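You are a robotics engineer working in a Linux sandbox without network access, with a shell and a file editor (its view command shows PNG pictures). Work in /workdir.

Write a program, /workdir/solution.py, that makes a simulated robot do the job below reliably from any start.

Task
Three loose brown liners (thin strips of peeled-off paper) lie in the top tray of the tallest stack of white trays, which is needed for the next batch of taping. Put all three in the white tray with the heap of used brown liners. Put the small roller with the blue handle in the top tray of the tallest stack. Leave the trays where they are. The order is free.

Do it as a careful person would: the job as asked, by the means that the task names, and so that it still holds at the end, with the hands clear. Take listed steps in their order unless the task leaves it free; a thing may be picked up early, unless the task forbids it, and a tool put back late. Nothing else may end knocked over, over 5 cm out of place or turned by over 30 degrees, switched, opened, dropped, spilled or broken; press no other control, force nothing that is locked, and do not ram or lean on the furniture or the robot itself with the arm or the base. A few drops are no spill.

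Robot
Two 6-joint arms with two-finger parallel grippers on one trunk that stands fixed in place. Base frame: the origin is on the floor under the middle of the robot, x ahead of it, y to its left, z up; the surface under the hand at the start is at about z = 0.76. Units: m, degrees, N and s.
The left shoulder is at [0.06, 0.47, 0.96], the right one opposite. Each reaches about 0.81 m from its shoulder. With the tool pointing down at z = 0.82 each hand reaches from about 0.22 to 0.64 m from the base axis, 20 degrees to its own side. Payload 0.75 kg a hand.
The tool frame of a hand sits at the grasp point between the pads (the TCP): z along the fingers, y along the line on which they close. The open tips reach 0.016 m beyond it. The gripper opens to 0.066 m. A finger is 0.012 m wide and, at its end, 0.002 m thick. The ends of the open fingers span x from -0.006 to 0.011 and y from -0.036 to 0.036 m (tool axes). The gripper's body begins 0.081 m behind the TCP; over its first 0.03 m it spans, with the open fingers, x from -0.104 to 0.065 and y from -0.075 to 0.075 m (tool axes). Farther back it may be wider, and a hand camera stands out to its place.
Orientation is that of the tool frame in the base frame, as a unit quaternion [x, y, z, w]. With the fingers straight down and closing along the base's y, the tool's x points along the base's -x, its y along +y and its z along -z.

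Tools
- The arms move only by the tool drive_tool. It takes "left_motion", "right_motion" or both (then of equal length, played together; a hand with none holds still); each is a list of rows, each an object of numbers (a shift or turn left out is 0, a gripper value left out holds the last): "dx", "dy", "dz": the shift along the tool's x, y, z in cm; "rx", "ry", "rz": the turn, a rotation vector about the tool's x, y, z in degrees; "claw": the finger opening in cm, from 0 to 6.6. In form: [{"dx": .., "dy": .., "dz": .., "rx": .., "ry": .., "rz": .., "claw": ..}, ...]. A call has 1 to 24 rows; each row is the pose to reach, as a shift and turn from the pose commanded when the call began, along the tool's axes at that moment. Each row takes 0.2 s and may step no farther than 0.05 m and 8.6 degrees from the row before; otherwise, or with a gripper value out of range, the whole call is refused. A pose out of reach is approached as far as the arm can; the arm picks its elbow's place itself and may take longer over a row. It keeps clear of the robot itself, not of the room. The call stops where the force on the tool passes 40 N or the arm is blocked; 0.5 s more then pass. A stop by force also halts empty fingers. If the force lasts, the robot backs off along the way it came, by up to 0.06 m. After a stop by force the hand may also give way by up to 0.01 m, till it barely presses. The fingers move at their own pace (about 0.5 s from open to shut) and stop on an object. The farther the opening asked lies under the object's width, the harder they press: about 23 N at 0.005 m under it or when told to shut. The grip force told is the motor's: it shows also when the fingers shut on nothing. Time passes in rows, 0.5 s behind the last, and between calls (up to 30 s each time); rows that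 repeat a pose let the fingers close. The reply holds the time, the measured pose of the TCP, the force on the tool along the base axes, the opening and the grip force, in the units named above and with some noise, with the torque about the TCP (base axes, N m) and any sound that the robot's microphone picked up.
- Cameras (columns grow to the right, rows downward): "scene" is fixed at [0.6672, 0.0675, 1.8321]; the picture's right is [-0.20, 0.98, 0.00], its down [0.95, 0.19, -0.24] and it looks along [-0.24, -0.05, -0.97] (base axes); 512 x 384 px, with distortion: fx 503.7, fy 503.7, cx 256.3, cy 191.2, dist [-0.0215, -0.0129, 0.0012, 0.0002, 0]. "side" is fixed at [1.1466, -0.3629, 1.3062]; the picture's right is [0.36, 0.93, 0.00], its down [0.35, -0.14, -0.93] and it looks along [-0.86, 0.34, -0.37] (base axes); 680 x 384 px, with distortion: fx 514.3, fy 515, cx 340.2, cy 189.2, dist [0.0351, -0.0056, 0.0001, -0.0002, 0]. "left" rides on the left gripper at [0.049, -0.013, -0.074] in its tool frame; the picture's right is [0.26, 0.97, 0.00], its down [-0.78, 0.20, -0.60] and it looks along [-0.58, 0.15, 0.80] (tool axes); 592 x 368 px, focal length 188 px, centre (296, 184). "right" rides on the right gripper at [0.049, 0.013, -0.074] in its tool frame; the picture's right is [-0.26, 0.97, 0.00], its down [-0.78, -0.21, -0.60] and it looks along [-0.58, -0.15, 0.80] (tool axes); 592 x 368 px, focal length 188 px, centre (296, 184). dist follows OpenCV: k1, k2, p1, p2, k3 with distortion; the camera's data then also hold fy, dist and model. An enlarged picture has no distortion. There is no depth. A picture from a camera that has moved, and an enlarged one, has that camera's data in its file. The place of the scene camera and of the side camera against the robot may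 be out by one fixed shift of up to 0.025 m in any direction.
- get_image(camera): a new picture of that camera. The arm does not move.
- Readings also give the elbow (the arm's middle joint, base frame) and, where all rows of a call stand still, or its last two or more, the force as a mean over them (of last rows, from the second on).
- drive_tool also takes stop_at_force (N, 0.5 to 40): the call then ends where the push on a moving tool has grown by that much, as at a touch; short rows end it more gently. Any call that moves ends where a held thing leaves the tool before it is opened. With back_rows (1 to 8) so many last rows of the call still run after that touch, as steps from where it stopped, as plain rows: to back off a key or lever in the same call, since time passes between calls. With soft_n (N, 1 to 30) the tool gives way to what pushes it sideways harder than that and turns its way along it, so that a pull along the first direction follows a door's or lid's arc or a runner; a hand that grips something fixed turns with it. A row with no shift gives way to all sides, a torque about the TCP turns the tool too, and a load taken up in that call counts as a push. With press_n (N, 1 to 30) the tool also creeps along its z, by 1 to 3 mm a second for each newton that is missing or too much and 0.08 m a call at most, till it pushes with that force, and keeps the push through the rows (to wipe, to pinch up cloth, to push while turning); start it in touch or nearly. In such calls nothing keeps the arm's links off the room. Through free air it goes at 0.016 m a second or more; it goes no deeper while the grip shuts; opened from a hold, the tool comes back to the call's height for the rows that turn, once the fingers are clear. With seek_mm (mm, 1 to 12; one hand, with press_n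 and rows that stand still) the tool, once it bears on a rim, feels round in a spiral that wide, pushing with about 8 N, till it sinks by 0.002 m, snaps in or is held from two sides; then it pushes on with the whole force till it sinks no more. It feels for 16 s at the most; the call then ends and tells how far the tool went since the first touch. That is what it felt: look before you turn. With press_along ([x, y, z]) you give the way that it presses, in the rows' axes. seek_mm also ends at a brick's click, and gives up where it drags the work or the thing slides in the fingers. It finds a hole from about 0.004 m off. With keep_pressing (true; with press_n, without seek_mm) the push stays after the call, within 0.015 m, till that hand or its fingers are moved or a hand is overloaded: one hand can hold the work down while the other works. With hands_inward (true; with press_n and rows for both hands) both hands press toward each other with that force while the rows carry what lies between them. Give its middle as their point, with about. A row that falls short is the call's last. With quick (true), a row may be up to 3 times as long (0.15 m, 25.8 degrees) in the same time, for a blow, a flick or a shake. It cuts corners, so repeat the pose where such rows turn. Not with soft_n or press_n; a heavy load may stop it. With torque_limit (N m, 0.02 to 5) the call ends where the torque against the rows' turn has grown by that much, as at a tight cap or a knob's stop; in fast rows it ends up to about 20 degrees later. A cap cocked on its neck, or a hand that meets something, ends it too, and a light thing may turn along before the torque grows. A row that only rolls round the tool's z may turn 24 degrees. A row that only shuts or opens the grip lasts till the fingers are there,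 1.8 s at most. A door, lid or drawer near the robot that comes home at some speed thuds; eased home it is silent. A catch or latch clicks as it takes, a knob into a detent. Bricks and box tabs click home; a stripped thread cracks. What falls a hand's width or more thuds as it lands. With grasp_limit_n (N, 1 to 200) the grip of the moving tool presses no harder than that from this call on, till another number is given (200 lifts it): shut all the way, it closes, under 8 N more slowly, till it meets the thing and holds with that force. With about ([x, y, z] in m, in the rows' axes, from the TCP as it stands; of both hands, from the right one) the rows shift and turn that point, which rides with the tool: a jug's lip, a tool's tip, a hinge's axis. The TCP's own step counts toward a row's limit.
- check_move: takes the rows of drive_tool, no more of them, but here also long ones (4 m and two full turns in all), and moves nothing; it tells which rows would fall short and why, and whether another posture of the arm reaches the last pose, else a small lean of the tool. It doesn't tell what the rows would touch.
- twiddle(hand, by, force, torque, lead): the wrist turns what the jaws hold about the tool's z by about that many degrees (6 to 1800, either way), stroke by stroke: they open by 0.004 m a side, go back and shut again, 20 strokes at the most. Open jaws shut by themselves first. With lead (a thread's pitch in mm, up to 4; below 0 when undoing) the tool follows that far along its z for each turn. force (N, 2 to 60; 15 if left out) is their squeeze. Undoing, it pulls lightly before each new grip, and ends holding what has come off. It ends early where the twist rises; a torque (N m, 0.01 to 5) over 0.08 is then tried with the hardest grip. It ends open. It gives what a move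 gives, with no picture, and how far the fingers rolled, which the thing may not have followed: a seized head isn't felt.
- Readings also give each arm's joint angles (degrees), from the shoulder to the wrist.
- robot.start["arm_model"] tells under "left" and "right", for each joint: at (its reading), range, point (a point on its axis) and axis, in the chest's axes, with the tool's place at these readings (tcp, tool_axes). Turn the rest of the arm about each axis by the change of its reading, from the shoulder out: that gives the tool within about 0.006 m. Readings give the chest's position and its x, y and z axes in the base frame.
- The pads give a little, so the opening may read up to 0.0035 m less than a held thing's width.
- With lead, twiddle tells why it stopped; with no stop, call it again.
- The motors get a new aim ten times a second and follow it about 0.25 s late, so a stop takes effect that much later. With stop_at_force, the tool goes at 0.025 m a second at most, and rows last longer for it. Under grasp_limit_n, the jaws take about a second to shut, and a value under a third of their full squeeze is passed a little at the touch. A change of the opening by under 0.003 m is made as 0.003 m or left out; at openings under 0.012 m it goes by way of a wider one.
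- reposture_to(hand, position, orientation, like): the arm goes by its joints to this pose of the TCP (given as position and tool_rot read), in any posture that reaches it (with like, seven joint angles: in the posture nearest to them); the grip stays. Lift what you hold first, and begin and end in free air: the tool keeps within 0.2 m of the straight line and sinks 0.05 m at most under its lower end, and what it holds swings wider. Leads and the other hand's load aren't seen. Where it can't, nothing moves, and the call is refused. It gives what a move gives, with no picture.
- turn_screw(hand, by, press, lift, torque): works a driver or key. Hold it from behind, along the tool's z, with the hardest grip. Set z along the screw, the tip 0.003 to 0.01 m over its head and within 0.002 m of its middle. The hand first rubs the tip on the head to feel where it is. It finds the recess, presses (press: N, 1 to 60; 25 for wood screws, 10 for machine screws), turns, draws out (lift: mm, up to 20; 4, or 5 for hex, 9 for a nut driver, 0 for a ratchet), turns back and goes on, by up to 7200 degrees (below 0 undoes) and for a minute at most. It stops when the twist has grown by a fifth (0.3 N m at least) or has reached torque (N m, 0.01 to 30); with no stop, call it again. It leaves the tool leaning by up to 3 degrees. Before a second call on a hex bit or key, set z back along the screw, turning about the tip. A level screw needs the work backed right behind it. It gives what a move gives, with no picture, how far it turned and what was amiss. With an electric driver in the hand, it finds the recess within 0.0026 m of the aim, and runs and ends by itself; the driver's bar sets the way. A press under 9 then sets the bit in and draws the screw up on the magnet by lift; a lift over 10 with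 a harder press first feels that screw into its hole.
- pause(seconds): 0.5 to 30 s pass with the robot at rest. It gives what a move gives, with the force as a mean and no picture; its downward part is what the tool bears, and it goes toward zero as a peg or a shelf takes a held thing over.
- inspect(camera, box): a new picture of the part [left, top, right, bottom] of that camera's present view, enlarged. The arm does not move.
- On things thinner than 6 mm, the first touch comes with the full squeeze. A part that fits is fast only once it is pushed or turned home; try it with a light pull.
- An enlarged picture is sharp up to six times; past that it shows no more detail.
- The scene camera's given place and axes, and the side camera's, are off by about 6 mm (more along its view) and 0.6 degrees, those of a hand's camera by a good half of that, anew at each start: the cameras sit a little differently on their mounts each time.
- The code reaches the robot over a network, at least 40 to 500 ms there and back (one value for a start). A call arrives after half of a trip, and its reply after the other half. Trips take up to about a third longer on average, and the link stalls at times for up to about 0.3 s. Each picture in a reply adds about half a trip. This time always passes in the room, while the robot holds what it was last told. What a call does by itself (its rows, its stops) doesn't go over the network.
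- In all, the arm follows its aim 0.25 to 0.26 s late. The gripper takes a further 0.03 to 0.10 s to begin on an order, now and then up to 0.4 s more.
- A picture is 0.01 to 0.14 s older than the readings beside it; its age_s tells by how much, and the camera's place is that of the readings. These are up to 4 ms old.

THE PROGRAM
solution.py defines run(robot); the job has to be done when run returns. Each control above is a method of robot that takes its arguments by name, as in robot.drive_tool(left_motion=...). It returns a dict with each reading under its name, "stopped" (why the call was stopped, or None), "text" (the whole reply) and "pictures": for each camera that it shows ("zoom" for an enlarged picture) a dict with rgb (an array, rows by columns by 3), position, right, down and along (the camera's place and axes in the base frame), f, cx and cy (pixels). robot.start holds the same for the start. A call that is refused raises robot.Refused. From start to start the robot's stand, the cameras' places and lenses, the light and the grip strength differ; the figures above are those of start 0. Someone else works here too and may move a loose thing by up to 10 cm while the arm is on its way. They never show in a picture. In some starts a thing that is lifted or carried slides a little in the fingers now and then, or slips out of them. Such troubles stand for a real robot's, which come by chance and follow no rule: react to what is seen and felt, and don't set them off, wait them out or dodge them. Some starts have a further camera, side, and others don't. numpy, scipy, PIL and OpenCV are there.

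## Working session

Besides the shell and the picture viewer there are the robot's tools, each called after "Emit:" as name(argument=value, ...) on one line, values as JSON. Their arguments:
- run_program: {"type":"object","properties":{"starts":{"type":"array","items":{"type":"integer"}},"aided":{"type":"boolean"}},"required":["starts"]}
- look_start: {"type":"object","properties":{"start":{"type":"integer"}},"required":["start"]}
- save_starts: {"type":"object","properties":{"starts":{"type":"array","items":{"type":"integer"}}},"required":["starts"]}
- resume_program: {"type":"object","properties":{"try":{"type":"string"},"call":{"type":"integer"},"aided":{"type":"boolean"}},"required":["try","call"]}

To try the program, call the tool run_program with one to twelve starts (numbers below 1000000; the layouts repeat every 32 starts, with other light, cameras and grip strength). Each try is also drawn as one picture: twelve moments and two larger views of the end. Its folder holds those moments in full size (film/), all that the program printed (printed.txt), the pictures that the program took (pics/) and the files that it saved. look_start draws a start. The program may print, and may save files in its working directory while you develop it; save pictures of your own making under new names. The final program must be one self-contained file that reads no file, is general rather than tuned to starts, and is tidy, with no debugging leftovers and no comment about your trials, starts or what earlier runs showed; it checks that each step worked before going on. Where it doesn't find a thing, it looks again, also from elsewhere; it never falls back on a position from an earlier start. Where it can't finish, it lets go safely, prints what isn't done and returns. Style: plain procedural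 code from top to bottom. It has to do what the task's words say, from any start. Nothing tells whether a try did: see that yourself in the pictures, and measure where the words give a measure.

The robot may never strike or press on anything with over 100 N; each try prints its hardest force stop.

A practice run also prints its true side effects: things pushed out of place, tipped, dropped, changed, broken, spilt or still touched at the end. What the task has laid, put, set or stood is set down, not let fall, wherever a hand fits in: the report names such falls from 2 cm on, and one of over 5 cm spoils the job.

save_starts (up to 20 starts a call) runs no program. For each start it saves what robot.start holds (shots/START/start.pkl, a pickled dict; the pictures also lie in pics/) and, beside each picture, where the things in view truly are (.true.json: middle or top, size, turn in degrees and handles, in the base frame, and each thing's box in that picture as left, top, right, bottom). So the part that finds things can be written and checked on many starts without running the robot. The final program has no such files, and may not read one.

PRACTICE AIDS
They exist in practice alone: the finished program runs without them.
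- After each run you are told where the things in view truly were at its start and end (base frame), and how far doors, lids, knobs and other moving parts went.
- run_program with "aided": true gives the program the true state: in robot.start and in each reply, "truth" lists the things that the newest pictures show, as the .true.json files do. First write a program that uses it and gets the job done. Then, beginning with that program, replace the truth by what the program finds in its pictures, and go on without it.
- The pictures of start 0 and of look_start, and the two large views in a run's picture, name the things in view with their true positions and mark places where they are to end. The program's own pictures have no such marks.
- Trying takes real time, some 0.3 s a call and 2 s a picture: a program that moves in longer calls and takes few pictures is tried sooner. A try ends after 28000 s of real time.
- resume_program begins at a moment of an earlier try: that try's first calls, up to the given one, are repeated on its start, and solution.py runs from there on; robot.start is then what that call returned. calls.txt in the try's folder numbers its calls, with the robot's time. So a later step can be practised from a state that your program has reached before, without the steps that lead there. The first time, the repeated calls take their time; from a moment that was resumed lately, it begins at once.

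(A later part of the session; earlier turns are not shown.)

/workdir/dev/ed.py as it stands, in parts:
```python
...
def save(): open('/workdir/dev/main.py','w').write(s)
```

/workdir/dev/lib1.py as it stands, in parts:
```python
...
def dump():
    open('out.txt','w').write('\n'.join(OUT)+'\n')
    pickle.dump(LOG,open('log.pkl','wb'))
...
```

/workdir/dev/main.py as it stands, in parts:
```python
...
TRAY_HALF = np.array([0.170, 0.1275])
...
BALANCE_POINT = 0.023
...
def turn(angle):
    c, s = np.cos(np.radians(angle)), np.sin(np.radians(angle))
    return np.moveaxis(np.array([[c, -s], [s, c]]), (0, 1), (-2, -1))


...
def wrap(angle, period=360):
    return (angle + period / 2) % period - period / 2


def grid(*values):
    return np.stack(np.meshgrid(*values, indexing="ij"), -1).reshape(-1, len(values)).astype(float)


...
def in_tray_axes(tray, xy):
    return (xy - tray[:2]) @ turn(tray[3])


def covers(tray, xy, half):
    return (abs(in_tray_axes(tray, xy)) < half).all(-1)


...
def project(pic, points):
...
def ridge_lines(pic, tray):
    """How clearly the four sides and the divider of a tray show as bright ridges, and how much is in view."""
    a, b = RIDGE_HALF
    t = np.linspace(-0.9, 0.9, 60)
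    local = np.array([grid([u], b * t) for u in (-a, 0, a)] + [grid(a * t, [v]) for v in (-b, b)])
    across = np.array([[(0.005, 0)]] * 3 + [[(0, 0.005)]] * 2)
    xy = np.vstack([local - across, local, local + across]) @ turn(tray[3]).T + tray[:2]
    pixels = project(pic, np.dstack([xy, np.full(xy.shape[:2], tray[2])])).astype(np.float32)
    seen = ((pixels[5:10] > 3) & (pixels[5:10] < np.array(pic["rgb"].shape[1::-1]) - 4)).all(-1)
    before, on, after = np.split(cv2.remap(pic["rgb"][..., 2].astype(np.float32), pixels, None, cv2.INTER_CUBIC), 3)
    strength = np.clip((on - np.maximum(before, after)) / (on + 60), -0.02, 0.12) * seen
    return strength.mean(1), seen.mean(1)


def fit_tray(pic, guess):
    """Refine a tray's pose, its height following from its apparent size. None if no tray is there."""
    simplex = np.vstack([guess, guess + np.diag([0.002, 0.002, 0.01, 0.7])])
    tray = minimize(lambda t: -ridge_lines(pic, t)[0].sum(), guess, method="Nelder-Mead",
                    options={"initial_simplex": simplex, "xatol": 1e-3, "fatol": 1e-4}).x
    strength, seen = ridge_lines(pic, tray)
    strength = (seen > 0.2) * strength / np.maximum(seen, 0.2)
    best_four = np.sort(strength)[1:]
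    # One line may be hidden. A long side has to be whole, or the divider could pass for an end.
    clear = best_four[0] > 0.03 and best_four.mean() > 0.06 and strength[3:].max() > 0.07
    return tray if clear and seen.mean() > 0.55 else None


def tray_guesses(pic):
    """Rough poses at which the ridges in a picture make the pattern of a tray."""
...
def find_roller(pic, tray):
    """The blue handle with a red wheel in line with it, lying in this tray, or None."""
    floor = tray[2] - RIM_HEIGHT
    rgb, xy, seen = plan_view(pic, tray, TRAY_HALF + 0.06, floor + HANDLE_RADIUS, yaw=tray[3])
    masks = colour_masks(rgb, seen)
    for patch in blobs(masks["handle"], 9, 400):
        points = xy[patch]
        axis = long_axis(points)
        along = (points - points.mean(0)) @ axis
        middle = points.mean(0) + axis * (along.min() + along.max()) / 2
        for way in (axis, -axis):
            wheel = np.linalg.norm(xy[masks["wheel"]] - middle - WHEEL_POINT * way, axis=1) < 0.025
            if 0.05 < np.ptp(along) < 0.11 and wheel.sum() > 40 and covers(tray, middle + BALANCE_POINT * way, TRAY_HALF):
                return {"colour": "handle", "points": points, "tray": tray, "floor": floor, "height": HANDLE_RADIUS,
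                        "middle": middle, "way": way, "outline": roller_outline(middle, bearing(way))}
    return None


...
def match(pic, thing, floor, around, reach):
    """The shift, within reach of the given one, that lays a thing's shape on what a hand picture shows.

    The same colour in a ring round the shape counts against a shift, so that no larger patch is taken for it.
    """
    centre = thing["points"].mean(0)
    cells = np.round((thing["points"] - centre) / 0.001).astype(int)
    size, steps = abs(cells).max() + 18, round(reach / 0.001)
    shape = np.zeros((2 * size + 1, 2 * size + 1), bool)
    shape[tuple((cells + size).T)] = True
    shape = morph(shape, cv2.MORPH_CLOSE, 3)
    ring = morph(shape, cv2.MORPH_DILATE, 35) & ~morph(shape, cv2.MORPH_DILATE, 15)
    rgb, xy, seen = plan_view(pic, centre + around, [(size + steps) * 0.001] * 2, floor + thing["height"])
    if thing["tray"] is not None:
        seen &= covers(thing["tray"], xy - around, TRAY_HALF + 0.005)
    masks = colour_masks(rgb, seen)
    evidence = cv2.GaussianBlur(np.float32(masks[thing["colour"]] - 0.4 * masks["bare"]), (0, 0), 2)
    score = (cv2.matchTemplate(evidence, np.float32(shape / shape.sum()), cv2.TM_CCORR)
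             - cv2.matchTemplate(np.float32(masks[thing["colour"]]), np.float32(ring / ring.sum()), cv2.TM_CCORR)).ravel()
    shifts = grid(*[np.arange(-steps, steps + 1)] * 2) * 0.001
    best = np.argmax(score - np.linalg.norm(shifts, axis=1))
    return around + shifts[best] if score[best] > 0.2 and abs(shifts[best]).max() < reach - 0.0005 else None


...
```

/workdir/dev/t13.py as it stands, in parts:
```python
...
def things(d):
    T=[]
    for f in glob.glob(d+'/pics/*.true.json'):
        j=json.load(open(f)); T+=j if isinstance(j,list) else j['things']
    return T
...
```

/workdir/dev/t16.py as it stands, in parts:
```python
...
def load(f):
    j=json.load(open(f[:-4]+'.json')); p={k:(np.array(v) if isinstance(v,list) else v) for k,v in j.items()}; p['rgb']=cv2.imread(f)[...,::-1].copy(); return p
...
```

```bash
cd /workdir && sed -n 520,973p dev/main.py
```

```text
    return best_pose(job, hand, np.vstack(poses), np.concatenate(costs), LINER_OPENING, shift)


def placings(tray, thing, grip, tilts, clutter):
    """Poses that lay a thing, held by this grip, in a tray; cheap where it is clear of walls and clutter."""
    options = grid(np.arange(-0.13, 0.131, 0.01), np.arange(-0.09, 0.091, 0.01), np.arange(-180, 180, 10))
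    xy, heading = options[:, :2] @ turn(tray[3]).T + tray[:2], options[:, 2] + tray[3]
    held = (thing["outline"] - grip[:2]) @ turn(grip[3])
    held = np.vstack([held * part for part in np.linspace(0, 1, 7)])
    laid = xy[:, None] + held @ turn(heading).transpose(0, 2, 1)
    costs = 60000 * np.maximum(0.045 - wall_clearance(tray, laid).min(1), 0) ** 2
    if len(clutter):
        distance = cKDTree(clutter[::7]).query(laid, distance_upper_bound=0.05)[0]
        costs += 400 * np.maximum(0.04 - distance[:, 0], 0) + 400 * np.maximum(0.025 - distance.min(1), 0)
    poses = [np.c_[xy, np.full(len(xy), tray[2] - RIM_HEIGHT), heading, np.full(len(xy), tilt)] for tilt in tilts]
    return np.vstack(poses), np.tile(costs, len(tilts))


def clutter_besides(job, thing):
    others = [other for other in job["liners"] + [job["roller"]] if other is not None and other is not thing]
    return np.vstack([job["heap"]] + [other["points"] for other in others])


def plan_liner_place(job, hand, liner, grip):
    """Where to lay a liner: in the heap's tray, or on the tall stack where the hand on that side can take it."""
    tilts, clutter = np.unique(np.r_[0, 12, 24, 36, max(grip[4], 0)]), clutter_besides(job, liner)
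    if hand == heap_hand(job):
        poses, costs = placings(job["heap tray"], liner, grip, tilts, clutter)
    else:
        poses, costs = placings(job["trays"][0], liner, grip, tilts, clutter)
        away = poses[:, :2] - SHOULDER[heap_hand(job)][:2]
        costs = 2 * costs + 600 * np.linalg.norm(away, axis=1) + 0.3 * abs(wrap(poses[:, 3] - bearing(away), 180))
    return best_pose(job, hand, poses, costs + 0.5 * abs(poses[:, 4] - grip[4]), LINER_OPENING)[0]


def plan_roller_place(job, hand, roller, grip):
    """A place on the tall stack with the tilt of the grip, so that the roller comes down level."""
    poses, costs = placings(job["trays"][0], roller, grip, [grip[4]], clutter_besides(job, roller))
    return best_pose(job, hand, poses, costs + 0.03 * abs(wrap(poses[:, 3] - grip[3])), ROLLER_OPENING)


def plan_roller_grip(job, hand, roller, shift=(0, 0)):
    """A grip across the handle near the balance point with which the tall stack can be reached too."""
    best = (None, np.inf)
    along = np.array([BALANCE_POINT, BALANCE_POINT - 0.012, BALANCE_POINT - 0.024])
    spots = roller["middle"] + along[:, None] * roller["way"]
    for tilt, heading in grid(np.arange(0, 41, 8), bearing(roller["way"]) + np.array([0, 180])):
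        poses = np.c_[spots, np.tile([roller["floor"], heading, tilt], (len(spots), 1))]
        grip, cost = best_pose(job, hand, poses, 0.5 * tilt + 1000 * (BALANCE_POINT - along), ROLLER_OPENING, shift)
        if cost < best[1]:
            cost += plan_roller_place(job, hand, roller, grip)[1]
            best = min(best, (grip, cost), key=lambda choice: choice[1])
    return best


def plan_leaning_grip(job, hand, middle, way):
    """A grip square to a handle that points any way, with the fingertips reaching a little past it."""
    along, depth, heading, tilt = grid((0, 0.012, BALANCE_POINT, 0.034), (0.003, 0.008, 0.013, 0.018),
                                       np.arange(-180, 180, 10), np.arange(0, 55, 6)).T
    axes = tool_axes(heading, tilt)
    tips = middle + along[:, None] * way + depth[:, None] * axes[:, :, 2]
    tips[:, 2] = np.maximum(tips[:, 2], TABLE_Z)
    costs = 200 * abs(axes[:, :, 1] @ way) + 100 * abs(axes[:, :, 2] @ way)
    costs += 1000 * abs(along - BALANCE_POINT) - 5000 * depth
    return best_pose(job, hand, np.c_[tips, heading, tilt], costs, FULL_OPENING)[0]


def heap_hand(job):
    return min(SHOULDER, key=lambda hand: np.linalg.norm(SHOULDER[hand][:2] - job["heap tray"][:2]))


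# ---------------------------------------------------------------- moving

def read_pose(job, hand):
    """The TCP and the tool's axes as the motors read them. Commands are given in these axes."""
    reading = job["reading"]
    return np.array(reading[hand + "_position"]), Rotation.from_quat(reading[hand + "_tool_rot"]).as_matrix()


def tcp_pose(job, hand):
    tcp, axes = read_pose(job, hand)
    return tcp, job["lean"][hand] @ axes


def fingertips(job, hand):
    tcp, axes = tcp_pose(job, hand)
    return tcp + tip_offset(axes)


def finger_gap(job, hand):
    return job["reading"][hand + "_finger_gap"]


def safe_height(job):
    """A fingertip height that clears every stack: before any is known, that of the lower hand."""
    return job["trays"][0][2] + 0.07 if job["trays"] else min(fingertips(job, hand)[2] for hand in SHOULDER)


def drive(job, hand, rows, **options):
    """Play rows on one hand. False if the call was stopped or refused."""
    try:
        job["reading"] = job["robot"].drive_tool(**{hand + "_motion": rows}, **options)
    except job["robot"].Refused:
        return False
    return not job["reading"]["stopped"]


def arm_path(hand, start, end, pace):
    """TCP poses from start to end that swing the wrist round the shoulder and keep it in reach."""
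    wrists = [tcp - WRIST_TO_TCP * axes[:, 2] - SHOULDER[hand] for tcp, axes in (start, end)]
    first, last = (np.array([np.linalg.norm(wrist[:2]), bearing(wrist), wrist[2]]) for wrist in wrists)
    last[0] = min(last[0], np.sqrt(FULL_REACH ** 2 - last[2] ** 2))
    # Turns are taken from the untwisted hand, so that the last joint never goes round the back.
    begin, finish = (Rotation.from_matrix(tool_axes(polar[1], 0).T @ pose[1]).as_rotvec()
                     for polar, pose in ((first, start), (last, end)))
    for count in range(1, 200):
        parts = np.linspace(0, 1, count + 1)[:, None]
        radius, swing, height = (first + parts * (last - first)).T
        twists = Rotation.from_rotvec(begin + parts * (finish - begin))
        turns = Rotation.from_matrix(tool_axes(swing, 0 * swing)) * twists
        tcps = SHOULDER[hand] + np.c_[radius[:, None] * turn(swing)[:, :, 0], height] + turns.apply(WRIST_TO_TCP * UP)
        if np.linalg.norm(np.diff(tcps, axis=0), axis=1).max() <= pace \
                and np.degrees((turns[:-1].inv() * turns[1:]).magnitude()).max() <= 200 * pace:
            break
    return list(zip(tcps, turns.as_matrix()))


def move(job, hand, pose, claw=None, pace=0.035):
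    """Move toward a pose. Joint friction alone can stop a call, so a stop is followed by a slower try."""
    axes = tool_axes(pose[3], pose[4])
    goal = (pose[:3] - tip_offset(axes), job["lean"][hand].T @ axes)
    for speed in (1, 0.5, 0.3):
        path = arm_path(hand, read_pose(job, hand), goal, pace * speed)
        for first in range(0, len(path) - 1, 24):
            origin, frame = path[first]
            rows = []
            for tcp, tool in path[first + 1:first + 25]:
                step = np.r_[100 * (tcp - origin) @ frame, Rotation.from_matrix(frame.T @ tool).as_rotvec(degrees=True)]
                rows.append(dict(zip(("dx", "dy", "dz", "rx", "ry", "rz"), step.tolist())))
            if claw is not None:
                rows[0]["claw"] = claw
            if not drive(job, hand, rows):
                break
        else:
            return True
    return False


def settle(job, hand, pose, level=0.012, pace=0.02):
    """Repeat a move until the soft joints have brought the fingertips there."""
    for _ in range(4):
        if not move(job, hand, pose, pace=pace):
            return False
        error = fingertips(job, hand) - pose[:3]
        if np.linalg.norm(error[:2]) < 0.003 and abs(error[2]) < level:
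            break
    return True


def drawn_back(pose, height):
    """The pose drawn back along the fingers until it is higher by so much."""
    fingers = tool_axes(pose[3], pose[4])[:, 2]
    return pose + np.r_[fingers * height / fingers[2], 0, 0]


def raised(pose, height):
    return pose + (0, 0, height, 0, 0)


def present_pose(job, hand):
    axes = tcp_pose(job, hand)[1]
    return np.r_[fingertips(job, hand), bearing(axes[:, 1]) - 90, np.degrees(np.arcsin(-axes[2, 0]))]


def travel(job, hand, pose, claw=None, pace=0.035):
    """Go up clear of the stacks, across, and down to a pose."""
    height = safe_height(job)
    above = present_pose(job, hand)
    above[2] = height
    for _ in range(3):
        if fingertips(job, hand)[2] < height - 0.02 and not move(job, hand, above, pace=pace):
            return False
    above = raised(pose, max(height - pose[2], 0))
    if not move(job, hand, above, claw, pace):
        return False
    if above[2] - pose[2] > 0.05 and np.linalg.norm(fingertips(job, hand)[:2] - pose[:2]) > 0.008:
        move(job, hand, above, pace=pace)
    return above[2] == pose[2] or move(job, hand, pose, pace=pace)


def park(job, hand, stand_off=0):
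    """Bring a hand high and to its own side, out of the scene camera's view of the trays."""
    swing = np.sign(SHOULDER[hand][1]) * (45 + 20 * stand_off)
    pose = np.r_[SHOULDER[hand][:2] + 0.27 * turn(swing)[:, 0], max(safe_height(job), TABLE_Z + 0.3), swing, 0]
    if np.linalg.norm(fingertips(job, hand) - pose[:3]) > 0.06:
        travel(job, hand, pose)


def set_fingers(job, hand, claw, **options):
    return drive(job, hand, [{"claw": claw}] * 2, **options)


def touch_down(job, hand, force):
    """Creep straight down until a light push takes the hand no lower."""
    for rows in (12, 6, 8, 8, 8):
        before = fingertips(job, hand)[2]
        drive(job, hand, [{"dz": 0}] * rows, press_n=force, press_along=(-read_pose(job, hand)[1][2]).tolist())
        if rows < 12 and before - fingertips(job, hand)[2] < 0.001:
            break
    return fingertips(job, hand)[2]


def ease_up(job, hand, height):
    """Rise in small steps until the fingertips have just left what they touch."""
    goal = fingertips(job, hand)[2] + height
    for _ in range(12):
        drive(job, hand, [dict(zip(("dx", "dy", "dz"), (0.4 * read_pose(job, hand)[1][2]).tolist()))])
        if fingertips(job, hand)[2] >= goal:
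            break


# ---------------------------------------------------------------- the steps of the job

def straddle(job, hand, thing, plan, opening):
    """Set the open fingertips on the floor on either side of a thing, guided by the hand's camera.

    plan(shift) gives the grip for the thing shifted from where it was surveyed. Returns that grip,
    or None if the thing is no longer there.
    """
    floor, shift = thing["floor"], np.zeros(2)
    if not travel(job, hand, drawn_back(raised(plan(shift), 0.03), 0.045), opening):
        return None
    shift = match(hand_picture(job, hand), thing, floor, shift, 0.05 + 0.005 * job["misses"])
    for slack in (0.007, 0.011, 0.015):
        grip = None if shift is None else plan(shift)
        if grip is None or not settle(job, hand, drawn_back(np.r_[grip[:2] + shift, floor + 0.02, grip[3:]], 0.015)):
            return None
        from_above = hand_picture(job, hand)
        shift = match(from_above, thing, floor, shift, 0.03)
        if shift is None or not settle(job, hand, np.r_[grip[:2] + shift, floor + 0.026, grip[3:]], level=0.02):
            return None
        floor = touch_down(job, hand, 4 if job["misses"] else 2)
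        earlier, shift = (match(pic, thing, floor, shift, 0.035) for pic in (from_above, hand_picture(job, hand)))
        if shift is None or abs(floor - thing["floor"]) > 0.045:
            return None
        if grip[4] > 20 and earlier is not None:
            # A leaning hand's camera now skims the floor, so distance is judged from the higher view.
            ahead = turn(grip[3])[:, 0]
            shift = shift + ahead * (ahead @ (earlier - shift))
        if thing["floor"] > job["trays"][0][2] - 0.03 and np.linalg.norm(shift) < 0.04:
            job["shifts seen"].append(job["camera shift"][:2] + shift)
            job["shifts felt"].append(job["camera shift"][2] + floor - thing["floor"])
        along, across = abs((fingertips(job, hand)[:2] - grip[:2] - shift) @ turn(grip[3]))
        if along < slack and across < 0.006:
            return grip
        move(job, hand, raised(present_pose(job, hand), 0.045))
    return None


def lay_down(job, hand, pose, force):
    """Lower the hand onto a pose, or where it is if it can't get there, until it or what it holds touches."""
    arrived = settle(job, hand, raised(pose, 0.028))
    return touch_down(job, hand, force) < pose[2] + 0.025 and arrived


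def carry(job, hand, pose, force):
    """Take what the hand holds over the stacks and set it down at a pose. True if the hand got there."""
    if travel(job, hand, raised(pose, 0.065), pace=0.025):
        return lay_down(job, hand, pose, force)
    touch_down(job, hand, force)
    return False


def release(job, hand, opening):
    """Open the fingers just off the floor, so that they don't drag the tray, and rise."""
    ease_up(job, hand, 0.002)
    set_fingers(job, hand, opening)
    move(job, hand, raised(present_pose(job, hand), 0.06), pace=0.015)


def fetch_liner(job):
    """Take the easiest loose liner to the heap's tray, or nearer to the hand that can."""
    relay_cost = max(90 - 25 * job["misses"], 15) if job["relays"] < LINER_COUNT else 300
    choices = [(plan_liner_grip(job, hand, liner)[1] + relay_cost * (hand != heap_hand(job)), hand, liner)
               for liner in job["liners"] for hand in SHOULDER]
    cost, hand, liner = min(choices, key=lambda choice: choice[0])
    if not np.isfinite(cost):
        return
    grip = straddle(job, hand, liner, lambda shift: plan_liner_grip(job, hand, liner, shift)[0], LINER_OPENING)
    place = None if grip is None else plan_liner_place(job, hand, liner, grip)
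    job["misses"] += 1
    if place is None:
        return
    spot = present_pose(job, hand)
    set_fingers(job, hand, LINER_PINCH)
    if finger_gap(job, hand) < 0.009:
        # Rising to one side keeps a liner that stays behind out of line with the fingertips.
        across = turn(spot[3])[:, 1]
        across *= 0.035 * np.sign(across @ (SHOULDER[hand][:2] - spot[:2]))
        move(job, hand, drawn_back(spot, 0.075) + np.r_[across, 0, 0, 0], pace=0.015)
        if left_behind(job, hand, liner, spot):
            lay_down(job, hand, spot, 2)
        elif carry(job, hand, place, 2) and hand != heap_hand(job):
            job["relays"], job["misses"] = job["relays"] + 1, 0
    release(job, hand, LINER_OPENING)


def look_beside_stack(job, hand, distance):
    """Two hand pictures of the table at some distance to this hand's side of the tall stack, and their middle."""
    stack, side = job["trays"][0], np.sign(SHOULDER[hand][1])
    yaw, pics = wrap(stack[3], 90), []
    for ahead in (-0.14, -0.05):
        xy = stack[:2] + turn(yaw) @ (ahead, side * distance)
        travel(job, hand, np.r_[xy, safe_height(job), yaw - 80 * side, 0], FULL_OPENING)
        pics.append(hand_picture(job, hand))
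    return pics, stack[:2] + turn(yaw) @ (0, side * distance)


def search_liners(job, some_missing):
    """Look for liners on the table from above and, if some are missing, with the hands' cameras beside the stack."""
    strays = find_strays(job["overview"], job["trays"], job["trays"][0], (0.3, 0.45))
    for hand in sorted(SHOULDER, key=lambda hand: hand != heap_hand(job)):
        if some_missing and not strays:
            pics, centre = look_beside_stack(job, hand, 0.17)
            strays = max((find_strays(pic, job["trays"], centre, (0.22, 0.12)) for pic in pics), key=len)
    return strays


def search_roller(job):
    """Look for the roller with the hands' cameras. Gives the hand, the handle's middle and the way to the wheel."""
    for hand in sorted(SHOULDER, key=lambda hand: hand == heap_hand(job)):
        for distance in (0.16, 0.23, 0.3, 0.37):
            pics, centre = look_beside_stack(job, hand, distance)
            handle, wheel = (triangulate(pics, colour, centre, (0.24, 0.16)) for colour in ("handle", "wheel"))
            if handle is not None and wheel is not None and abs(np.linalg.norm(wheel - handle) - WHEEL_POINT) < 0.04:
                return hand, handle, (wheel - handle) / np.linalg.norm(wheel - handle)
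    return None


def holds_roller(job, hand):
    return 0.005 < finger_gap(job, hand) < 0.035


def deliver_roller(job, hand, place):
    """Shut the fingers on the roller and set it down at a place. True if it stayed in them till then."""
    set_fingers(job, hand, 0.0)
    carried = holds_roller(job, hand)
    if carried:
        here = present_pose(job, hand)
        move(job, hand, np.r_[here[:2], safe_height(job), here[3:]], pace=0.022)
        if abs(here[4] - place[4]) > 10:
            move(job, hand, np.r_[here[:2], safe_height(job), here[3], place[4]], pace=0.022)
        carried = holds_roller(job, hand) and carry(job, hand, place, 4) and holds_roller(job, hand)
    set_fingers(job, hand, ROLLER_OPENING)
    move(job, hand, drawn_back(present_pose(job, hand), 0.07), pace=0.015)
    return carried


def fetch_roller(job):
    """Take the roller by its handle from a tray's floor to the tall stack. True if it was set down there."""
    roller = job["roller"]
    cost, hand = min((plan_roller_grip(job, hand, roller)[1], hand) for hand in SHOULDER)
    job["misses"] += 1
    if not np.isfinite(cost):
        return False
    grip = straddle(job, hand, roller, lambda shift: plan_roller_grip(job, hand, roller, shift)[0], ROLLER_OPENING)
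    place = None if grip is None else plan_roller_place(job, hand, roller, grip)[0]
    if place is None:
        return False
    job["misses"] = 0
    return deliver_roller(job, hand, place)


def fetch_leaning_roller(job):
    """The same for a roller that doesn't lie on a tray's floor. It swings level in the fingers as it is set down."""
    found = search_roller(job)
    if found is None:
        return False
    hand, middle, way = found
    grip = plan_leaning_grip(job, hand, middle, way)
    if grip is None:
        return False
    wheel_heading = grip[3] + 180 * (tool_axes(grip[3], grip[4])[:, 0] @ way > 0)
    roller = {"outline": roller_outline(grip[:2] - BALANCE_POINT * turn(wheel_heading)[:, 0], wheel_heading)}
    place = plan_roller_place(job, hand, roller, np.r_[grip[:4], 0])[0]
    before = drawn_back(grip, 0.05 * np.cos(np.radians(grip[4])))
    if place is None or not (travel(job, hand, before, FULL_OPENING) and settle(job, hand, before, level=0.005)):
        return False
    settle(job, hand, grip, level=0.008, pace=0.008)
    return deliver_roller(job, hand, place)


def roller_in_place(job):
    stack, roller = job["trays"][0], job["roller"]
    if roller is None or roller["floor"] < stack[2] - 0.03:
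        return False
    return covers(stack, roller["outline"], FLOOR_HALF + 0.005).all()


def look_round(job):
    """Survey the bench; failing that, again with the arms farther aside, and with the side camera if there is one."""
    if any(survey(job, "scene", stand_off) for stand_off in range(3)):
        return True
    return "side" in job["robot"].start["pictures"] and survey(job, "side", 2)


def loose_area(job):
    return sum(len(liner["points"]) for liner in job["liners"])


def clear_liners(job):
    """Bring the loose liners to the heap's tray one by one. Returns how many were seen to arrive."""
    arrived = 0
    for _ in range(5 * LINER_COUNT):
        job["liners"] = job["liners"] or search_liners(job, arrived < LINER_COUNT)
        if not job["liners"] or job["misses"] > 6:
            break
        before = cKDTree(in_tray_axes(job["heap tray"], job["heap"]))
        loose = loose_area(job)
        fetch_liner(job)
        if not look_round(job):
            break
        gained = (before.query(in_tray_axes(job["heap tray"], job["heap"]))[0] > 0.006).sum()
        if min(gained, loose - loose_area(job)) > 40:
            arrived, job["misses"] = arrived + 1, 0
    return arrived


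def stow_roller(job):
    """Bring the roller to the tall stack, again if it slips on the way, until it is seen to lie there."""
    job["misses"] = 0
    for _ in range(6):
        on_a_floor = job["roller"] is not None and job["misses"] < 3
        set_down = fetch_roller(job) if on_a_floor else fetch_leaning_roller(job)
        if not look_round(job) or set_down and roller_in_place(job):
            break


def run(robot):
    job = {"robot": robot, "reading": robot.start, "trays": [], "misses": 0, "relays": 0,
           "shifts seen": [np.zeros(2)], "shifts felt": [],
           "lean": dict.fromkeys(SHOULDER, np.eye(3)), "mount error": dict.fromkeys(SHOULDER, np.zeros(3))}
    if not look_round(job):
        print("Not done: the tallest stack and the tray with the heap can't both be seen.")
        return
    arrived = clear_liners(job)
    left_over = len(job["liners"])
    stow_roller(job)
    if left_over or job["liners"]:
        print(f"Not done: {left_over or len(job['liners'])} liner(s) still lie outside the tray with the heap.")
    elif arrived < LINER_COUNT:
        print(f"Not confirmed: no loose liner is in view, but only {arrived} were seen to arrive.")
    if not roller_in_place(job):
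        print("Not done: the roller isn't in the top tray of the tallest stack.")
```

```bash
cd /workdir && cat dev/t13.py dev/t16.py dev/t17.py dev/ed.py; nproc
```

```text
import pickle,sys,glob,json,numpy as np,cv2
sys.path.insert(0,'dev'); import main as M
from multiprocessing import Pool
def things(d):
    T=[]
    for f in glob.glob(d+'/pics/*.true.json'):
        j=json.load(open(f)); T+=j if isinstance(j,list) else j['things']
    return T
def one(d):
    p=pickle.load(open(d+'/start.pkl','rb'))['pictures']['scene']; p={k:(np.array(v) if isinstance(v,list) else v) for k,v in p.items()}
    T=things(d); w=[t for t in T if t['name']=='work tray'][0]; c=np.array(w['centre']); yaw=[v for k,v in w.items() if 'yaw' in k or 'turn' in k][0]+90
    want={'stack':np.r_[c[:2],.934,yaw],'heap':np.r_[c[:2]+M.turn(yaw)@(-.015,.322),.777,yaw+1.5],'roll':np.r_[c[:2]+M.turn(yaw)@(.02,-.333),.816,yaw+5]}
    tr=M.find_trays(p,[]); res={}
    real=[x for x in tr if min(np.linalg.norm(x[:2]-t[:2]) for t in want.values())<0.08]
    st=M.find_strays(p,real,real[0],(0.3,0.45)) if len(real)==3 else []
    if st: print('STRAY',d,[(q['points'].mean(0).round(2),len(q['points'])) for q in st])
    for k,t in want.items():
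        e=[x-t for x in tr if np.linalg.norm(x[:2]-t[:2])<0.08]
        res[k]=(e[0] if e else None, M.ridge_lines(p,t)[1].mean())
    return d[6:],res,[np.r_[(x[:2]-c[:2])@M.turn(yaw),x[2]].round(2).tolist() for x in tr if min(np.linalg.norm(x[:2]-t[:2]) for t in want.values())>0.08]
if __name__=='__main__':
    R=Pool(2).map(one,[d for d in sorted(glob.glob('shots/*'))]); pickle.dump(R,open('dev/t13.pkl','wb'))
    for k in ('stack','heap','roll'):
        E=np.array([r[k][0] for _,r,_ in R if r[k][0] is not None])
        print(k,len(E),'xy',np.sort(np.linalg.norm(E[:,:2],axis=1))[-3:].round(3),'z',np.sort(E[:,2])[[0,1,-2,-1]].round(3),'inview',np.sort([r[k][1] for _,r,_ in R])[:5].round(2),'missing',[d for d,r,_ in R if r[k][0] is None])
    print('false, other than the large tray:',[(d,q) for d,_,x in R for q in x if q[1]<0.5 or q[2]<0.89])
import sys,glob,json,numpy as np,cv2,importlib
sys.path.insert(0,'dev')
def load(f):
    j=json.load(open(f[:-4]+'.json')); p={k:(np.array(v) if isinstance(v,list) else v) for k,v in j.items()}; p['rgb']=cv2.imread(f)[...,::-1].copy(); return p
if __name__=='__main__':
    np.set_printoptions(precision=3,suppress=True,linewidth=200)
    for m in sys.argv[2:]:
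        M=importlib.import_module(m); print(m)
        for f in sorted(glob.glob(sys.argv[1]+'/pics/*_scene.png'))[1:4]:
            p=load(f); print(' ',f[-13:-10],[f'{t[:3]}{M.ridge_lines(p,t)[0]}' for t in M.find_trays(p) if t[1]>0.15])
import sys,glob,numpy as np,time
sys.path.insert(0,'dev'); import main as M; from t16 import load
from multiprocessing import Pool
def one(f):
    p=load(f); t0=time.process_time(); tr=M.find_trays(p,[]); t0=time.process_time()-t0
    s=min(tr,key=lambda t:abs(t[1]+0.04)); rel=[np.r_[M.in_tray_axes(np.r_[s[:3],M.wrap(s[3],90)],t[:2]),t[2]-s[2]] for t in tr]
    W=np.array([(0,0,0),(-.015,.322,-.157),(.02,-.333,-.118)]); ok=[np.linalg.norm(W-r,axis=1).min()<0.04 for r in rel]
    odd=[r.round(2) for r,o in zip(rel,ok) if not o and not (r[1]>0.5 and r[2]>-0.055)]
    real=[t for t,o in zip(tr,ok) if o]; st=M.find_strays(p,real,real[0],(0.3,0.45))
    if sum(ok)!=3 or odd or st: print(f[5:],sum(ok),odd,[(q['points'].mean(0).round(2),len(q['points'])) for q in st])
    return t0
F=[f for d in glob.glob('runs/0*') if d[5:8] in('009','010','019','020','026') for f in sorted(glob.glob(d+'/pics/*_scene.png'))[1:]]
T=Pool(2).map(one,F); print(len(F),'overviews; cpu s',np.mean(T).round(1),np.max(T).round(1))
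s=open('/workdir/dev/main.py').read()
def rep(a,b):
    global s
    assert s.count(a)==1,(s.count(a),a); s=s.replace(a,b)
def func(name,new):
    global s
    i=s.index('def '+name+'('); j=s.index('\n\n\n',i) if '\n\n\n' in s[i:] else len(s)-1
    s=s[:i]+new.strip('\n')+s[j:]
def save(): open('/workdir/dev/main.py','w').write(s)
2
```

```bash
cd /workdir && cat > dev/t18.py <<'EOF'
# collect all raw fits (no acceptance) with strengths, label true/false
import pickle,sys,glob,json,numpy as np,cv2
sys.path.insert(0,'dev'); import main as M; from t16 import load
from t13 import things
from scipy.optimize import minimize
from multiprocessing import Pool
def raw(pic,guess):
    simplex = np.vstack([guess, guess + np.diag([0.002, 0.002, 0.01, 0.7])])
    t = minimize(lambda t: -M.ridge_lines(pic, t)[0].sum(), guess, method="Nelder-Mead",options={"initial_simplex": simplex, "xatol": 1e-3, "fatol": 1e-4}).x
    return (t,)+M.ridge_lines(pic,t)
def one(f):
    if f.startswith('shots'):
        p=pickle.load(open(f+'/start.pkl','rb'))['pictures']['scene']; p={k:(np.array(v) if isinstance(v,list) else v) for k,v in p.items()}
    else: p=load(f)
    return f,p['position'],[raw(p,g) for g in M.tray_guesses(p)]
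if __name__=='__main__':
    F=sorted(glob.glob('shots/*'))+[f for d in sorted(glob.glob('runs/0*')) if d[5:8] in('009','010','019','020','026') for f in sorted(glob.glob(d+'/pics/*_scene.png'))[1:]]
    pickle.dump(Pool(2).map(one,F),open('dev/t18.pkl','wb')); print(len(F))
EOF
time python dev/t18.py
```

```text
265
real	6m39.576s
user	12m6.896s
sys	0m32.682s
```

```bash
cd /workdir && cat > dev/t19.py <<'EOF'
import pickle,sys,numpy as np
sys.path.insert(0,'dev'); import main as M
from t13 import things
np.set_printoptions(precision=3,suppress=True,linewidth=200)
R=pickle.load(open('dev/t18.pkl','rb'))
W=np.array([(0,0,0),(-.015,.322,-.157),(.02,-.333,-.118)])
def norm(s,seen): return (seen>0.2)*s/np.maximum(seen,0.2)
def stack_of(f,fits):
    if f.startswith('shots'):
        w=[t for t in things(f) if t['name']=='work tray'][0]; c=np.array(w['centre']); yaw=[v for k,v in w.items() if 'yaw' in k or 'turn' in k][0]+90
        ref=np.r_[c[:2],.934,yaw]
        c=[x for x in fits if np.linalg.norm(x[0][:3]-ref[:3])<0.06]
        return max(c,key=lambda x:x[1].sum())[0] if c else ref
    c=[x for x in fits if abs(x[0][1]+0.04)<0.2 and abs(x[0][2]-.934)<0.04]
    return max(c,key=lambda x:x[1].sum())[0]
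S={f:stack_of(f,fits) for f,_,fits in R}
def label(f,t):
    s=S[f]; r=np.r_[M.in_tray_axes(np.r_[s[:3],M.wrap(s[3],90)],t[:2]),t[2]-s[2]]
    d=np.linalg.norm(W-r,axis=1)
    return (int(d.argmin()) if d.min()<0.045 else (3 if r[1]>0.5 and r[2]>-0.055 else -1)),r
def nms(eye,fits):
    out=[]
    for x in sorted(fits,key=lambda x:-x[1].sum()):
        fit=x[0]; slant=(fit[:2]-eye[:2])/(fit[2]-eye[2])
        if not any(M.covers(t[0],fit[:2]+slant*(t[0][2]-fit[2]),1.4*M.RIDGE_HALF) for t in out): out.append(x)
    return out
def test(rule,show=True):
    miss=[];false=[]
    for f,eye,fits in R:
        out=nms(eye,[x for x in fits if x[2].mean()>0.55 and rule(norm(x[1],x[2]))])
        L=[label(f,x[0]) for x in out]
        miss+=[(f,k) for k in range(3) if k not in [l[0] for l in L]]
        false+=[(f,l[1],norm(x[1],x[2])) for l,x in zip(L,out) if l[0]<0]
    print('miss',len(miss),'false',len(false))
    if show:
        for m in miss[:12]: print('  M',m)
        for m in false[:12]: print('  F',*m)
if __name__=='__main__':
    T=[]
    for f,eye,fits in R:
        for k in range(3):
            c=[x for x in fits if label(f,x[0])[0]==k]
            if c:
                x=max(c,key=lambda x:x[1].sum()); T.append((f,k,norm(x[1],x[2])))
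            else: print('no fit',f,k)
    for name,fn in (('min4',lambda s:np.sort(s)[1]),('mean4',lambda s:np.sort(s)[1:].mean()),('long',lambda s:s[3:].max()),('long/cross',lambda s:s[3:].max()/s[:3].max())):
        print(name); seen=set()
        for f,k,s in sorted(T,key=lambda x:fn(x[2])):
            key=(f.split('/')[1],k)
            if key in seen: continue
            seen.add(key); print('  ',f,k,s,round(fn(s),3))
            if len(seen)>5: break
    print('false ones with permissive rule, after NMS')
    test(lambda s:np.sort(s)[1]>0.012 and np.sort(s)[1:].mean()>0.03)
EOF
python dev/t19.py
```

```text
min4
   runs/019_start17/pics/167_scene.png 0 [0.026 0.119 0.036 0.108 0.083] 0.036
   shots/7 1 [0.02  0.095 0.081 0.036 0.078] 0.036
   shots/3202 1 [0.037 0.055 0.103 0.032 0.118] 0.037
   shots/9617 1 [0.03  0.06  0.078 0.037 0.117] 0.037
   shots/103 1 [0.04  0.112 0.061 0.026 0.093] 0.04
   shots/9618 1 [0.04  0.086 0.091 0.075 0.015] 0.04
mean4
   shots/17 1 [0.053 0.117 0.052 0.039 0.05 ] 0.068
   shots/17 0 [0.048 0.073 0.041 0.107 0.056] 0.071
   shots/7 1 [0.02  0.095 0.081 0.036 0.078] 0.073
   runs/020_start17/pics/202_scene.png 1 [0.069 0.119 0.052 0.048 0.052] 0.073
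   shots/9617 1 [0.03  0.06  0.078 0.037 0.117] 0.073
   runs/019_start17/pics/130_scene.png 1 [0.069 0.119 0.053 0.036 0.051] 0.073
long
   shots/17 1 [0.053 0.117 0.052 0.039 0.05 ] 0.05
   runs/019_start17/pics/130_scene.png 1 [0.069 0.119 0.053 0.036 0.051] 0.051
   runs/020_start17/pics/087_scene.png 1 [0.073 0.119 0.059 0.051 0.052] 0.052
   runs/019_start19/pics/005_scene.png 1 [0.067 0.102 0.074 0.07  0.072] 0.072
   shots/9618 1 [0.04  0.086 0.091 0.075 0.015] 0.075
   shots/19 1 [0.057 0.103 0.076 0.07  0.076] 0.076
long/cross
   shots/17 1 [0.053 0.117 0.052 0.039 0.05 ] 0.426
   runs/019_start17/pics/130_scene.png 1 [0.069 0.119 0.053 0.036 0.051] 0.43
   runs/020_start17/pics/128_scene.png 1 [0.071 0.119 0.056 0.045 0.052] 0.437
   runs/026_start21/pics/093_scene.png 1 [0.074 0.117 0.058 0.083 0.072] 0.703
   runs/019_start19/pics/005_scene.png 1 [0.067 0.102 0.074 0.07  0.072] 0.708
   shots/103 0 [0.034 0.118 0.105 0.08  0.085] 0.717
false ones with permissive rule, after NMS
miss 1 false 2
  M ('shots/9619', 0)
  F shots/9619 [ 0.162  0.001 -0.003] [0.116 0.102 0.105 0.051 0.046]
  F runs/019_start4/pics/063_scene.png [ 0.022  0.487 -0.009] [0.019 0.047 0.02  0.084 0.   ]
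```

```bash
cd /workdir && cat > dev/t20.py <<'EOF'
import pickle,sys,numpy as np,cv2
sys.path.insert(0,'dev'); import main as M; from t16 import load
from t19 import *
def samples(pic,tray):
    a, b = M.RIDGE_HALF
    t = np.linspace(-0.9, 0.9, 60)
    local = np.array([M.grid([u], b * t) for u in (-a, 0, a)] + [M.grid(a * t, [v]) for v in (-b, b)])
    across = np.array([[(0.005, 0)]] * 3 + [[(0, 0.005)]] * 2)
    xy = np.vstack([local - across, local, local + across]) @ M.turn(tray[3]).T + tray[:2]
    pixels = M.project(pic, np.dstack([xy, np.full(xy.shape[:2], tray[2])])).astype(np.float32)
    seen = ((pixels[5:10] > 3) & (pixels[5:10] < np.array(pic["rgb"].shape[1::-1]) - 4)).all(-1)
    before, on, after = np.split(cv2.remap(pic["rgb"][..., 2].astype(np.float32), pixels, None, cv2.INTER_CUBIC), 3)
    return np.clip((on - np.maximum(before, after)) / (on + 60), -0.02, 0.12) * seen,seen
Q=[]
for f,eye,fits in R:
    if f.startswith('shots'):
        p=pickle.load(open(f+'/start.pkl','rb'))['pictures']['scene']; p={k:(np.array(v) if isinstance(v,list) else v) for k,v in p.items()}
    else: p=load(f)
    Q.append((f,eye,[x+samples(p,x[0]) for x in fits]))
pickle.dump(Q,open('dev/t20.pkl','wb'))
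EOF
python dev/t20.py; cat > dev/t21.py <<'EOF'
import sys; sys.path.insert(0,'dev')
from t19 import *
Q=pickle.load(open('dev/t20.pkl','rb'))
def halves(x):
    s=x[3][3:].reshape(2,2,30).mean(-1); seen=x[4][3:].reshape(2,2,30).mean(-1); return norm(s,seen)
T=[];Fa=[]
for f,eye,fits in Q:
    for k in range(3):
        c=[x for x in fits if label(f,x[0])[0]==k]
        x=max(c,key=lambda x:x[1].sum()); T.append((f,k,x))
    Fa+=[(f,label(f,x[0])[1],x) for x in fits if label(f,x[0])[0]<0 and x[2].mean()>0.55 and np.sort(norm(x[1],x[2]))[1]>0.025 and np.sort(norm(x[1],x[2]))[1:].mean()>0.05 and np.linalg.norm(W[:,:2]-label(f,x[0])[1][:2],axis=1).min()>0.08]
fn=lambda x:halves(x).max(0).min()
print('true')
for f,k,x in sorted(T,key=lambda t:fn(t[2]))[:14]: print(' ',f,k,norm(x[1],x[2]),halves(x).ravel(),round(fn(x),3))
print('false',len(Fa))
for f,k,x in sorted(Fa,key=lambda t:-fn(t[2]))[:16]: print(' ',f,k,norm(x[1],x[2]),halves(x).ravel(),round(fn(x),3))
EOF
python dev/t21.py
```

```text
true
  shots/17 1 [0.053 0.117 0.052 0.039 0.05 ] [0.028 0.05  0.04  0.06 ] 0.04
  runs/019_start17/pics/216_scene.png 1 [0.071 0.119 0.054 0.043 0.052] [0.035 0.052 0.05  0.055] 0.05
  runs/020_start17/pics/128_scene.png 1 [0.071 0.119 0.056 0.045 0.052] [0.037 0.053 0.05  0.054] 0.05
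  runs/019_start17/pics/080_scene.png 1 [0.069 0.118 0.055 0.031 0.052] [0.012 0.05  0.054 0.05 ] 0.05
  runs/019_start17/pics/294_scene.png 1 [0.071 0.117 0.054 0.051 0.053] [0.048 0.055 0.052 0.055] 0.052
  runs/019_start17/pics/005_scene.png 1 [0.074 0.119 0.057 0.053 0.05 ] [0.049 0.057 0.052 0.049] 0.052
  runs/020_start17/pics/005_scene.png 1 [0.074 0.119 0.056 0.053 0.051] [0.05  0.056 0.052 0.049] 0.052
  runs/020_start17/pics/087_scene.png 1 [0.073 0.119 0.059 0.051 0.052] [0.052 0.05  0.052 0.052] 0.052
  runs/019_start17/pics/358_scene.png 1 [0.073 0.119 0.055 0.053 0.054] [0.052 0.053 0.052 0.057] 0.052
  runs/019_start17/pics/331_scene.png 1 [0.071 0.119 0.054 0.052 0.053] [0.053 0.051 0.054 0.052] 0.052
  runs/020_start17/pics/045_scene.png 1 [0.073 0.119 0.053 0.057 0.053] [0.06  0.053 0.057 0.05 ] 0.053
  runs/020_start17/pics/171_scene.png 1 [0.07  0.119 0.054 0.044 0.053] [0.036 0.053 0.055 0.05 ] 0.053
  runs/019_start17/pics/043_scene.png 1 [0.072 0.119 0.051 0.024 0.056] [-0.001  0.049  0.059  0.053] 0.053
  runs/020_start17/pics/202_scene.png 1 [0.069 0.119 0.052 0.048 0.052] [0.04  0.055 0.054 0.05 ] 0.054
false 4175
  shots/3202 [ 0.105 -0.319 -0.106] [0.037 0.036 0.004 0.12  0.076] [0.12  0.12  0.099 0.052] 0.12
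  shots/3206 [ 0.104 -0.322 -0.121] [0.045 0.039 0.    0.12  0.08 ] [0.12  0.12  0.097 0.061] 0.12
  shots/6413 [ 0.103 -0.321 -0.114] [0.031 0.041 0.    0.12  0.088] [0.12  0.12  0.111 0.063] 0.12
  shots/6406 [ 0.103 -0.323 -0.119] [ 0.044  0.034 -0.009  0.12   0.05 ] [0.12  0.12  0.078 0.022] 0.12
  shots/9603 [ 0.105 -0.322 -0.118] [ 0.041  0.034 -0.006  0.12   0.061] [0.12  0.119 0.085 0.037] 0.119
  shots/6402 [ 0.104 -0.323 -0.117] [ 0.047  0.031 -0.007  0.12   0.048] [0.12  0.119 0.088 0.008] 0.119
  shots/3202 [ 0.104 -0.32  -0.11 ] [0.028 0.037 0.002 0.119 0.077] [0.119 0.12  0.102 0.053] 0.119
  shots/6413 [ 0.103 -0.321 -0.116] [0.031 0.039 0.    0.119 0.088] [0.119 0.12  0.11  0.063] 0.119
  shots/9616 [ 0.104 -0.321 -0.12 ] [ 0.044  0.034 -0.     0.118  0.061] [0.118 0.12  0.088 0.034] 0.118
  shots/6406 [ 0.103 -0.323 -0.12 ] [ 0.044  0.034 -0.009  0.12   0.05 ] [0.12  0.118 0.078 0.022] 0.118
  shots/32 [ 0.104 -0.324 -0.117] [ 0.045  0.032 -0.005  0.119  0.049] [0.119 0.118 0.08  0.017] 0.118
  shots/9602 [ 0.101 -0.325 -0.115] [0.036 0.037 0.    0.118 0.069] [0.118 0.12  0.095 0.042] 0.118
  shots/9602 [ 0.101 -0.325 -0.115] [0.036 0.037 0.    0.118 0.068] [0.117 0.12  0.095 0.041] 0.117
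  runs/010_start10/pics/096_scene.png [0.155 0.477 0.034] [ 0.047 -0.004  0.028  0.118  0.05 ] [0.117 0.118 0.028 0.073] 0.117
  runs/010_start6/pics/050_scene.png [ 0.14   0.454 -0.171] [0.034 0.033 0.026 0.003 0.117] [ 0.017 -0.012  0.117  0.116] 0.116
  runs/010_start5/pics/004_scene.png [-0.013  0.222 -0.156] [ 0.064  0.059  0.063  0.115 -0.002] [ 0.114  0.116 -0.004  0.   ] 0.114
```

```bash
cd /workdir && cat > dev/t22.py <<'EOF'
import sys; sys.path.insert(0,'dev')
from t19 import *
Q=pickle.load(open('dev/t20.pkl','rb'))
def halves(x):
    s=x[3][3:].reshape(2,2,30).mean(-1); seen=x[4][3:].reshape(2,2,30).mean(-1); return norm(s,seen)
def test2(a,b,c):
    miss=[];false=[]
    for f,eye,fits in Q:
        def rule(x):
            s=np.sort(norm(x[1],x[2]))[1:]
            return x[2].mean()>0.55 and s[0]>a and s.mean()>b and halves(x).max(0).min()>c
        out=nms(eye,[x for x in fits if rule(x)])
        L=[label(f,x[0]) for x in out]
        miss+=[(f,k) for k in range(3) if k not in [l[0] for l in L]]
        false+=[(f,l[1],norm(x[1],x[2]),halves(x).ravel()) for l,x in zip(L,out) if l[0]<0]
    print(a,b,c,'miss',miss[:4],'false',len(false),false[:3])
for a,b,c in [(0.012,0.03,0.025),(0.02,0.045,0.02),(0.022,0.05,0.025),(0.025,0.05,0.025),(0.025,0.055,0.03),(0.03,0.06,0.035)]: test2(a,b,c)
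EOF
python dev/t22.py
```

```text
0.012 0.03 0.025 miss [] false 1 [('runs/019_start4/pics/063_scene.png', array([ 0.022,  0.487, -0.009]), array([0.019, 0.047, 0.02 , 0.084, 0.   ]), array([0.1  , 0.067, 0.   , 0.   ]))]
0.02 0.045 0.02 miss [] false 0 []
0.022 0.05 0.025 miss [] false 0 []
0.025 0.05 0.025 miss [] false 0 []
0.025 0.055 0.03 miss [] false 0 []
0.03 0.06 0.035 miss [] false 0 []
```

```bash
cd /workdir && python - <<'EOF'
import sys; sys.path.insert(0,'dev'); from ed import *
rep('''    """How clearly the four sides and the divider of a tray show as bright ridges, and how much is in view."""''',
'''    """How clearly a tray's ends, divider and long sides show as ridges, half by half, and how much is in view."""''')
rep('''    return strength.mean(1), seen.mean(1)
''','''    return strength.reshape(5, 2, -1).mean(2), seen.reshape(5, 2, -1).mean(2)
''')
rep('''    strength = (seen > 0.2) * strength / np.maximum(seen, 0.2)
    best_four = np.sort(strength)[1:]
    # One line may be hidden. A long side has to be whole, or the divider could pass for an end.
    clear = best_four[0] > 0.03 and best_four.mean() > 0.06 and strength[3:].max() > 0.07
''','''    best_four = np.sort(strength.mean(1) / np.maximum(seen.mean(1), 0.2))[1:]
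    side_walls = (strength / np.maximum(seen, 0.2))[3:].max(0)
    # One line may be hidden. Each compartment has to show a side wall, or the divider could pass for an end.
    clear = best_four[0] > 0.025 and best_four.mean() > 0.05 and side_walls.min() > 0.025
''')
rep('''            if 0.05 < np.ptp(along) < 0.11 and wheel.sum() > 40 and covers(tray, middle + BALANCE_POINT * way, TRAY_HALF):
''','''            in_tray = covers(tray, middle + BALANCE_POINT * way, TRAY_HALF)
            if in_tray and 0.05 < np.ptp(along) < 0.11 and wheel.sum() > 40:
''')
rep('''    evidence = cv2.GaussianBlur(np.float32(masks[thing["colour"]] - 0.4 * masks["bare"]), (0, 0), 2)
    score = (cv2.matchTemplate(evidence, np.float32(shape / shape.sum()), cv2.TM_CCORR)
             - cv2.matchTemplate(np.float32(masks[thing["colour"]]), np.float32(ring / ring.sum()), cv2.TM_CCORR)).ravel()
''','''    coloured = np.float32(masks[thing["colour"]])
    evidence = cv2.GaussianBlur(np.float32(coloured - 0.4 * masks["bare"]), (0, 0), 2)
    score = (cv2.matchTemplate(evidence, np.float32(shape / shape.sum()), cv2.TM_CCORR)
             - cv2.matchTemplate(coloured, np.float32(ring / ring.sum()), cv2.TM_CCORR)).ravel()
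''')
save()
EOF
awk 'length>120' dev/main.py; time python dev/t13.py
```

```text
stack 92 xy [0.024 0.025 0.026] z [-0.016 -0.012  0.019  0.023] inview [1. 1. 1. 1. 1.] missing []
heap 92 xy [0.026 0.027 0.028] z [-0.019 -0.017  0.02   0.027] inview [0.76 0.76 0.78 0.84 0.86] missing []
roll 92 xy [0.028 0.028 0.03 ] z [-0.019 -0.013  0.028  0.028] inview [0.68 0.68 0.68 0.69 0.69] missing []
false, other than the large tray: []
real	2m17.646s
user	4m21.212s
sys	0m3.583s
```

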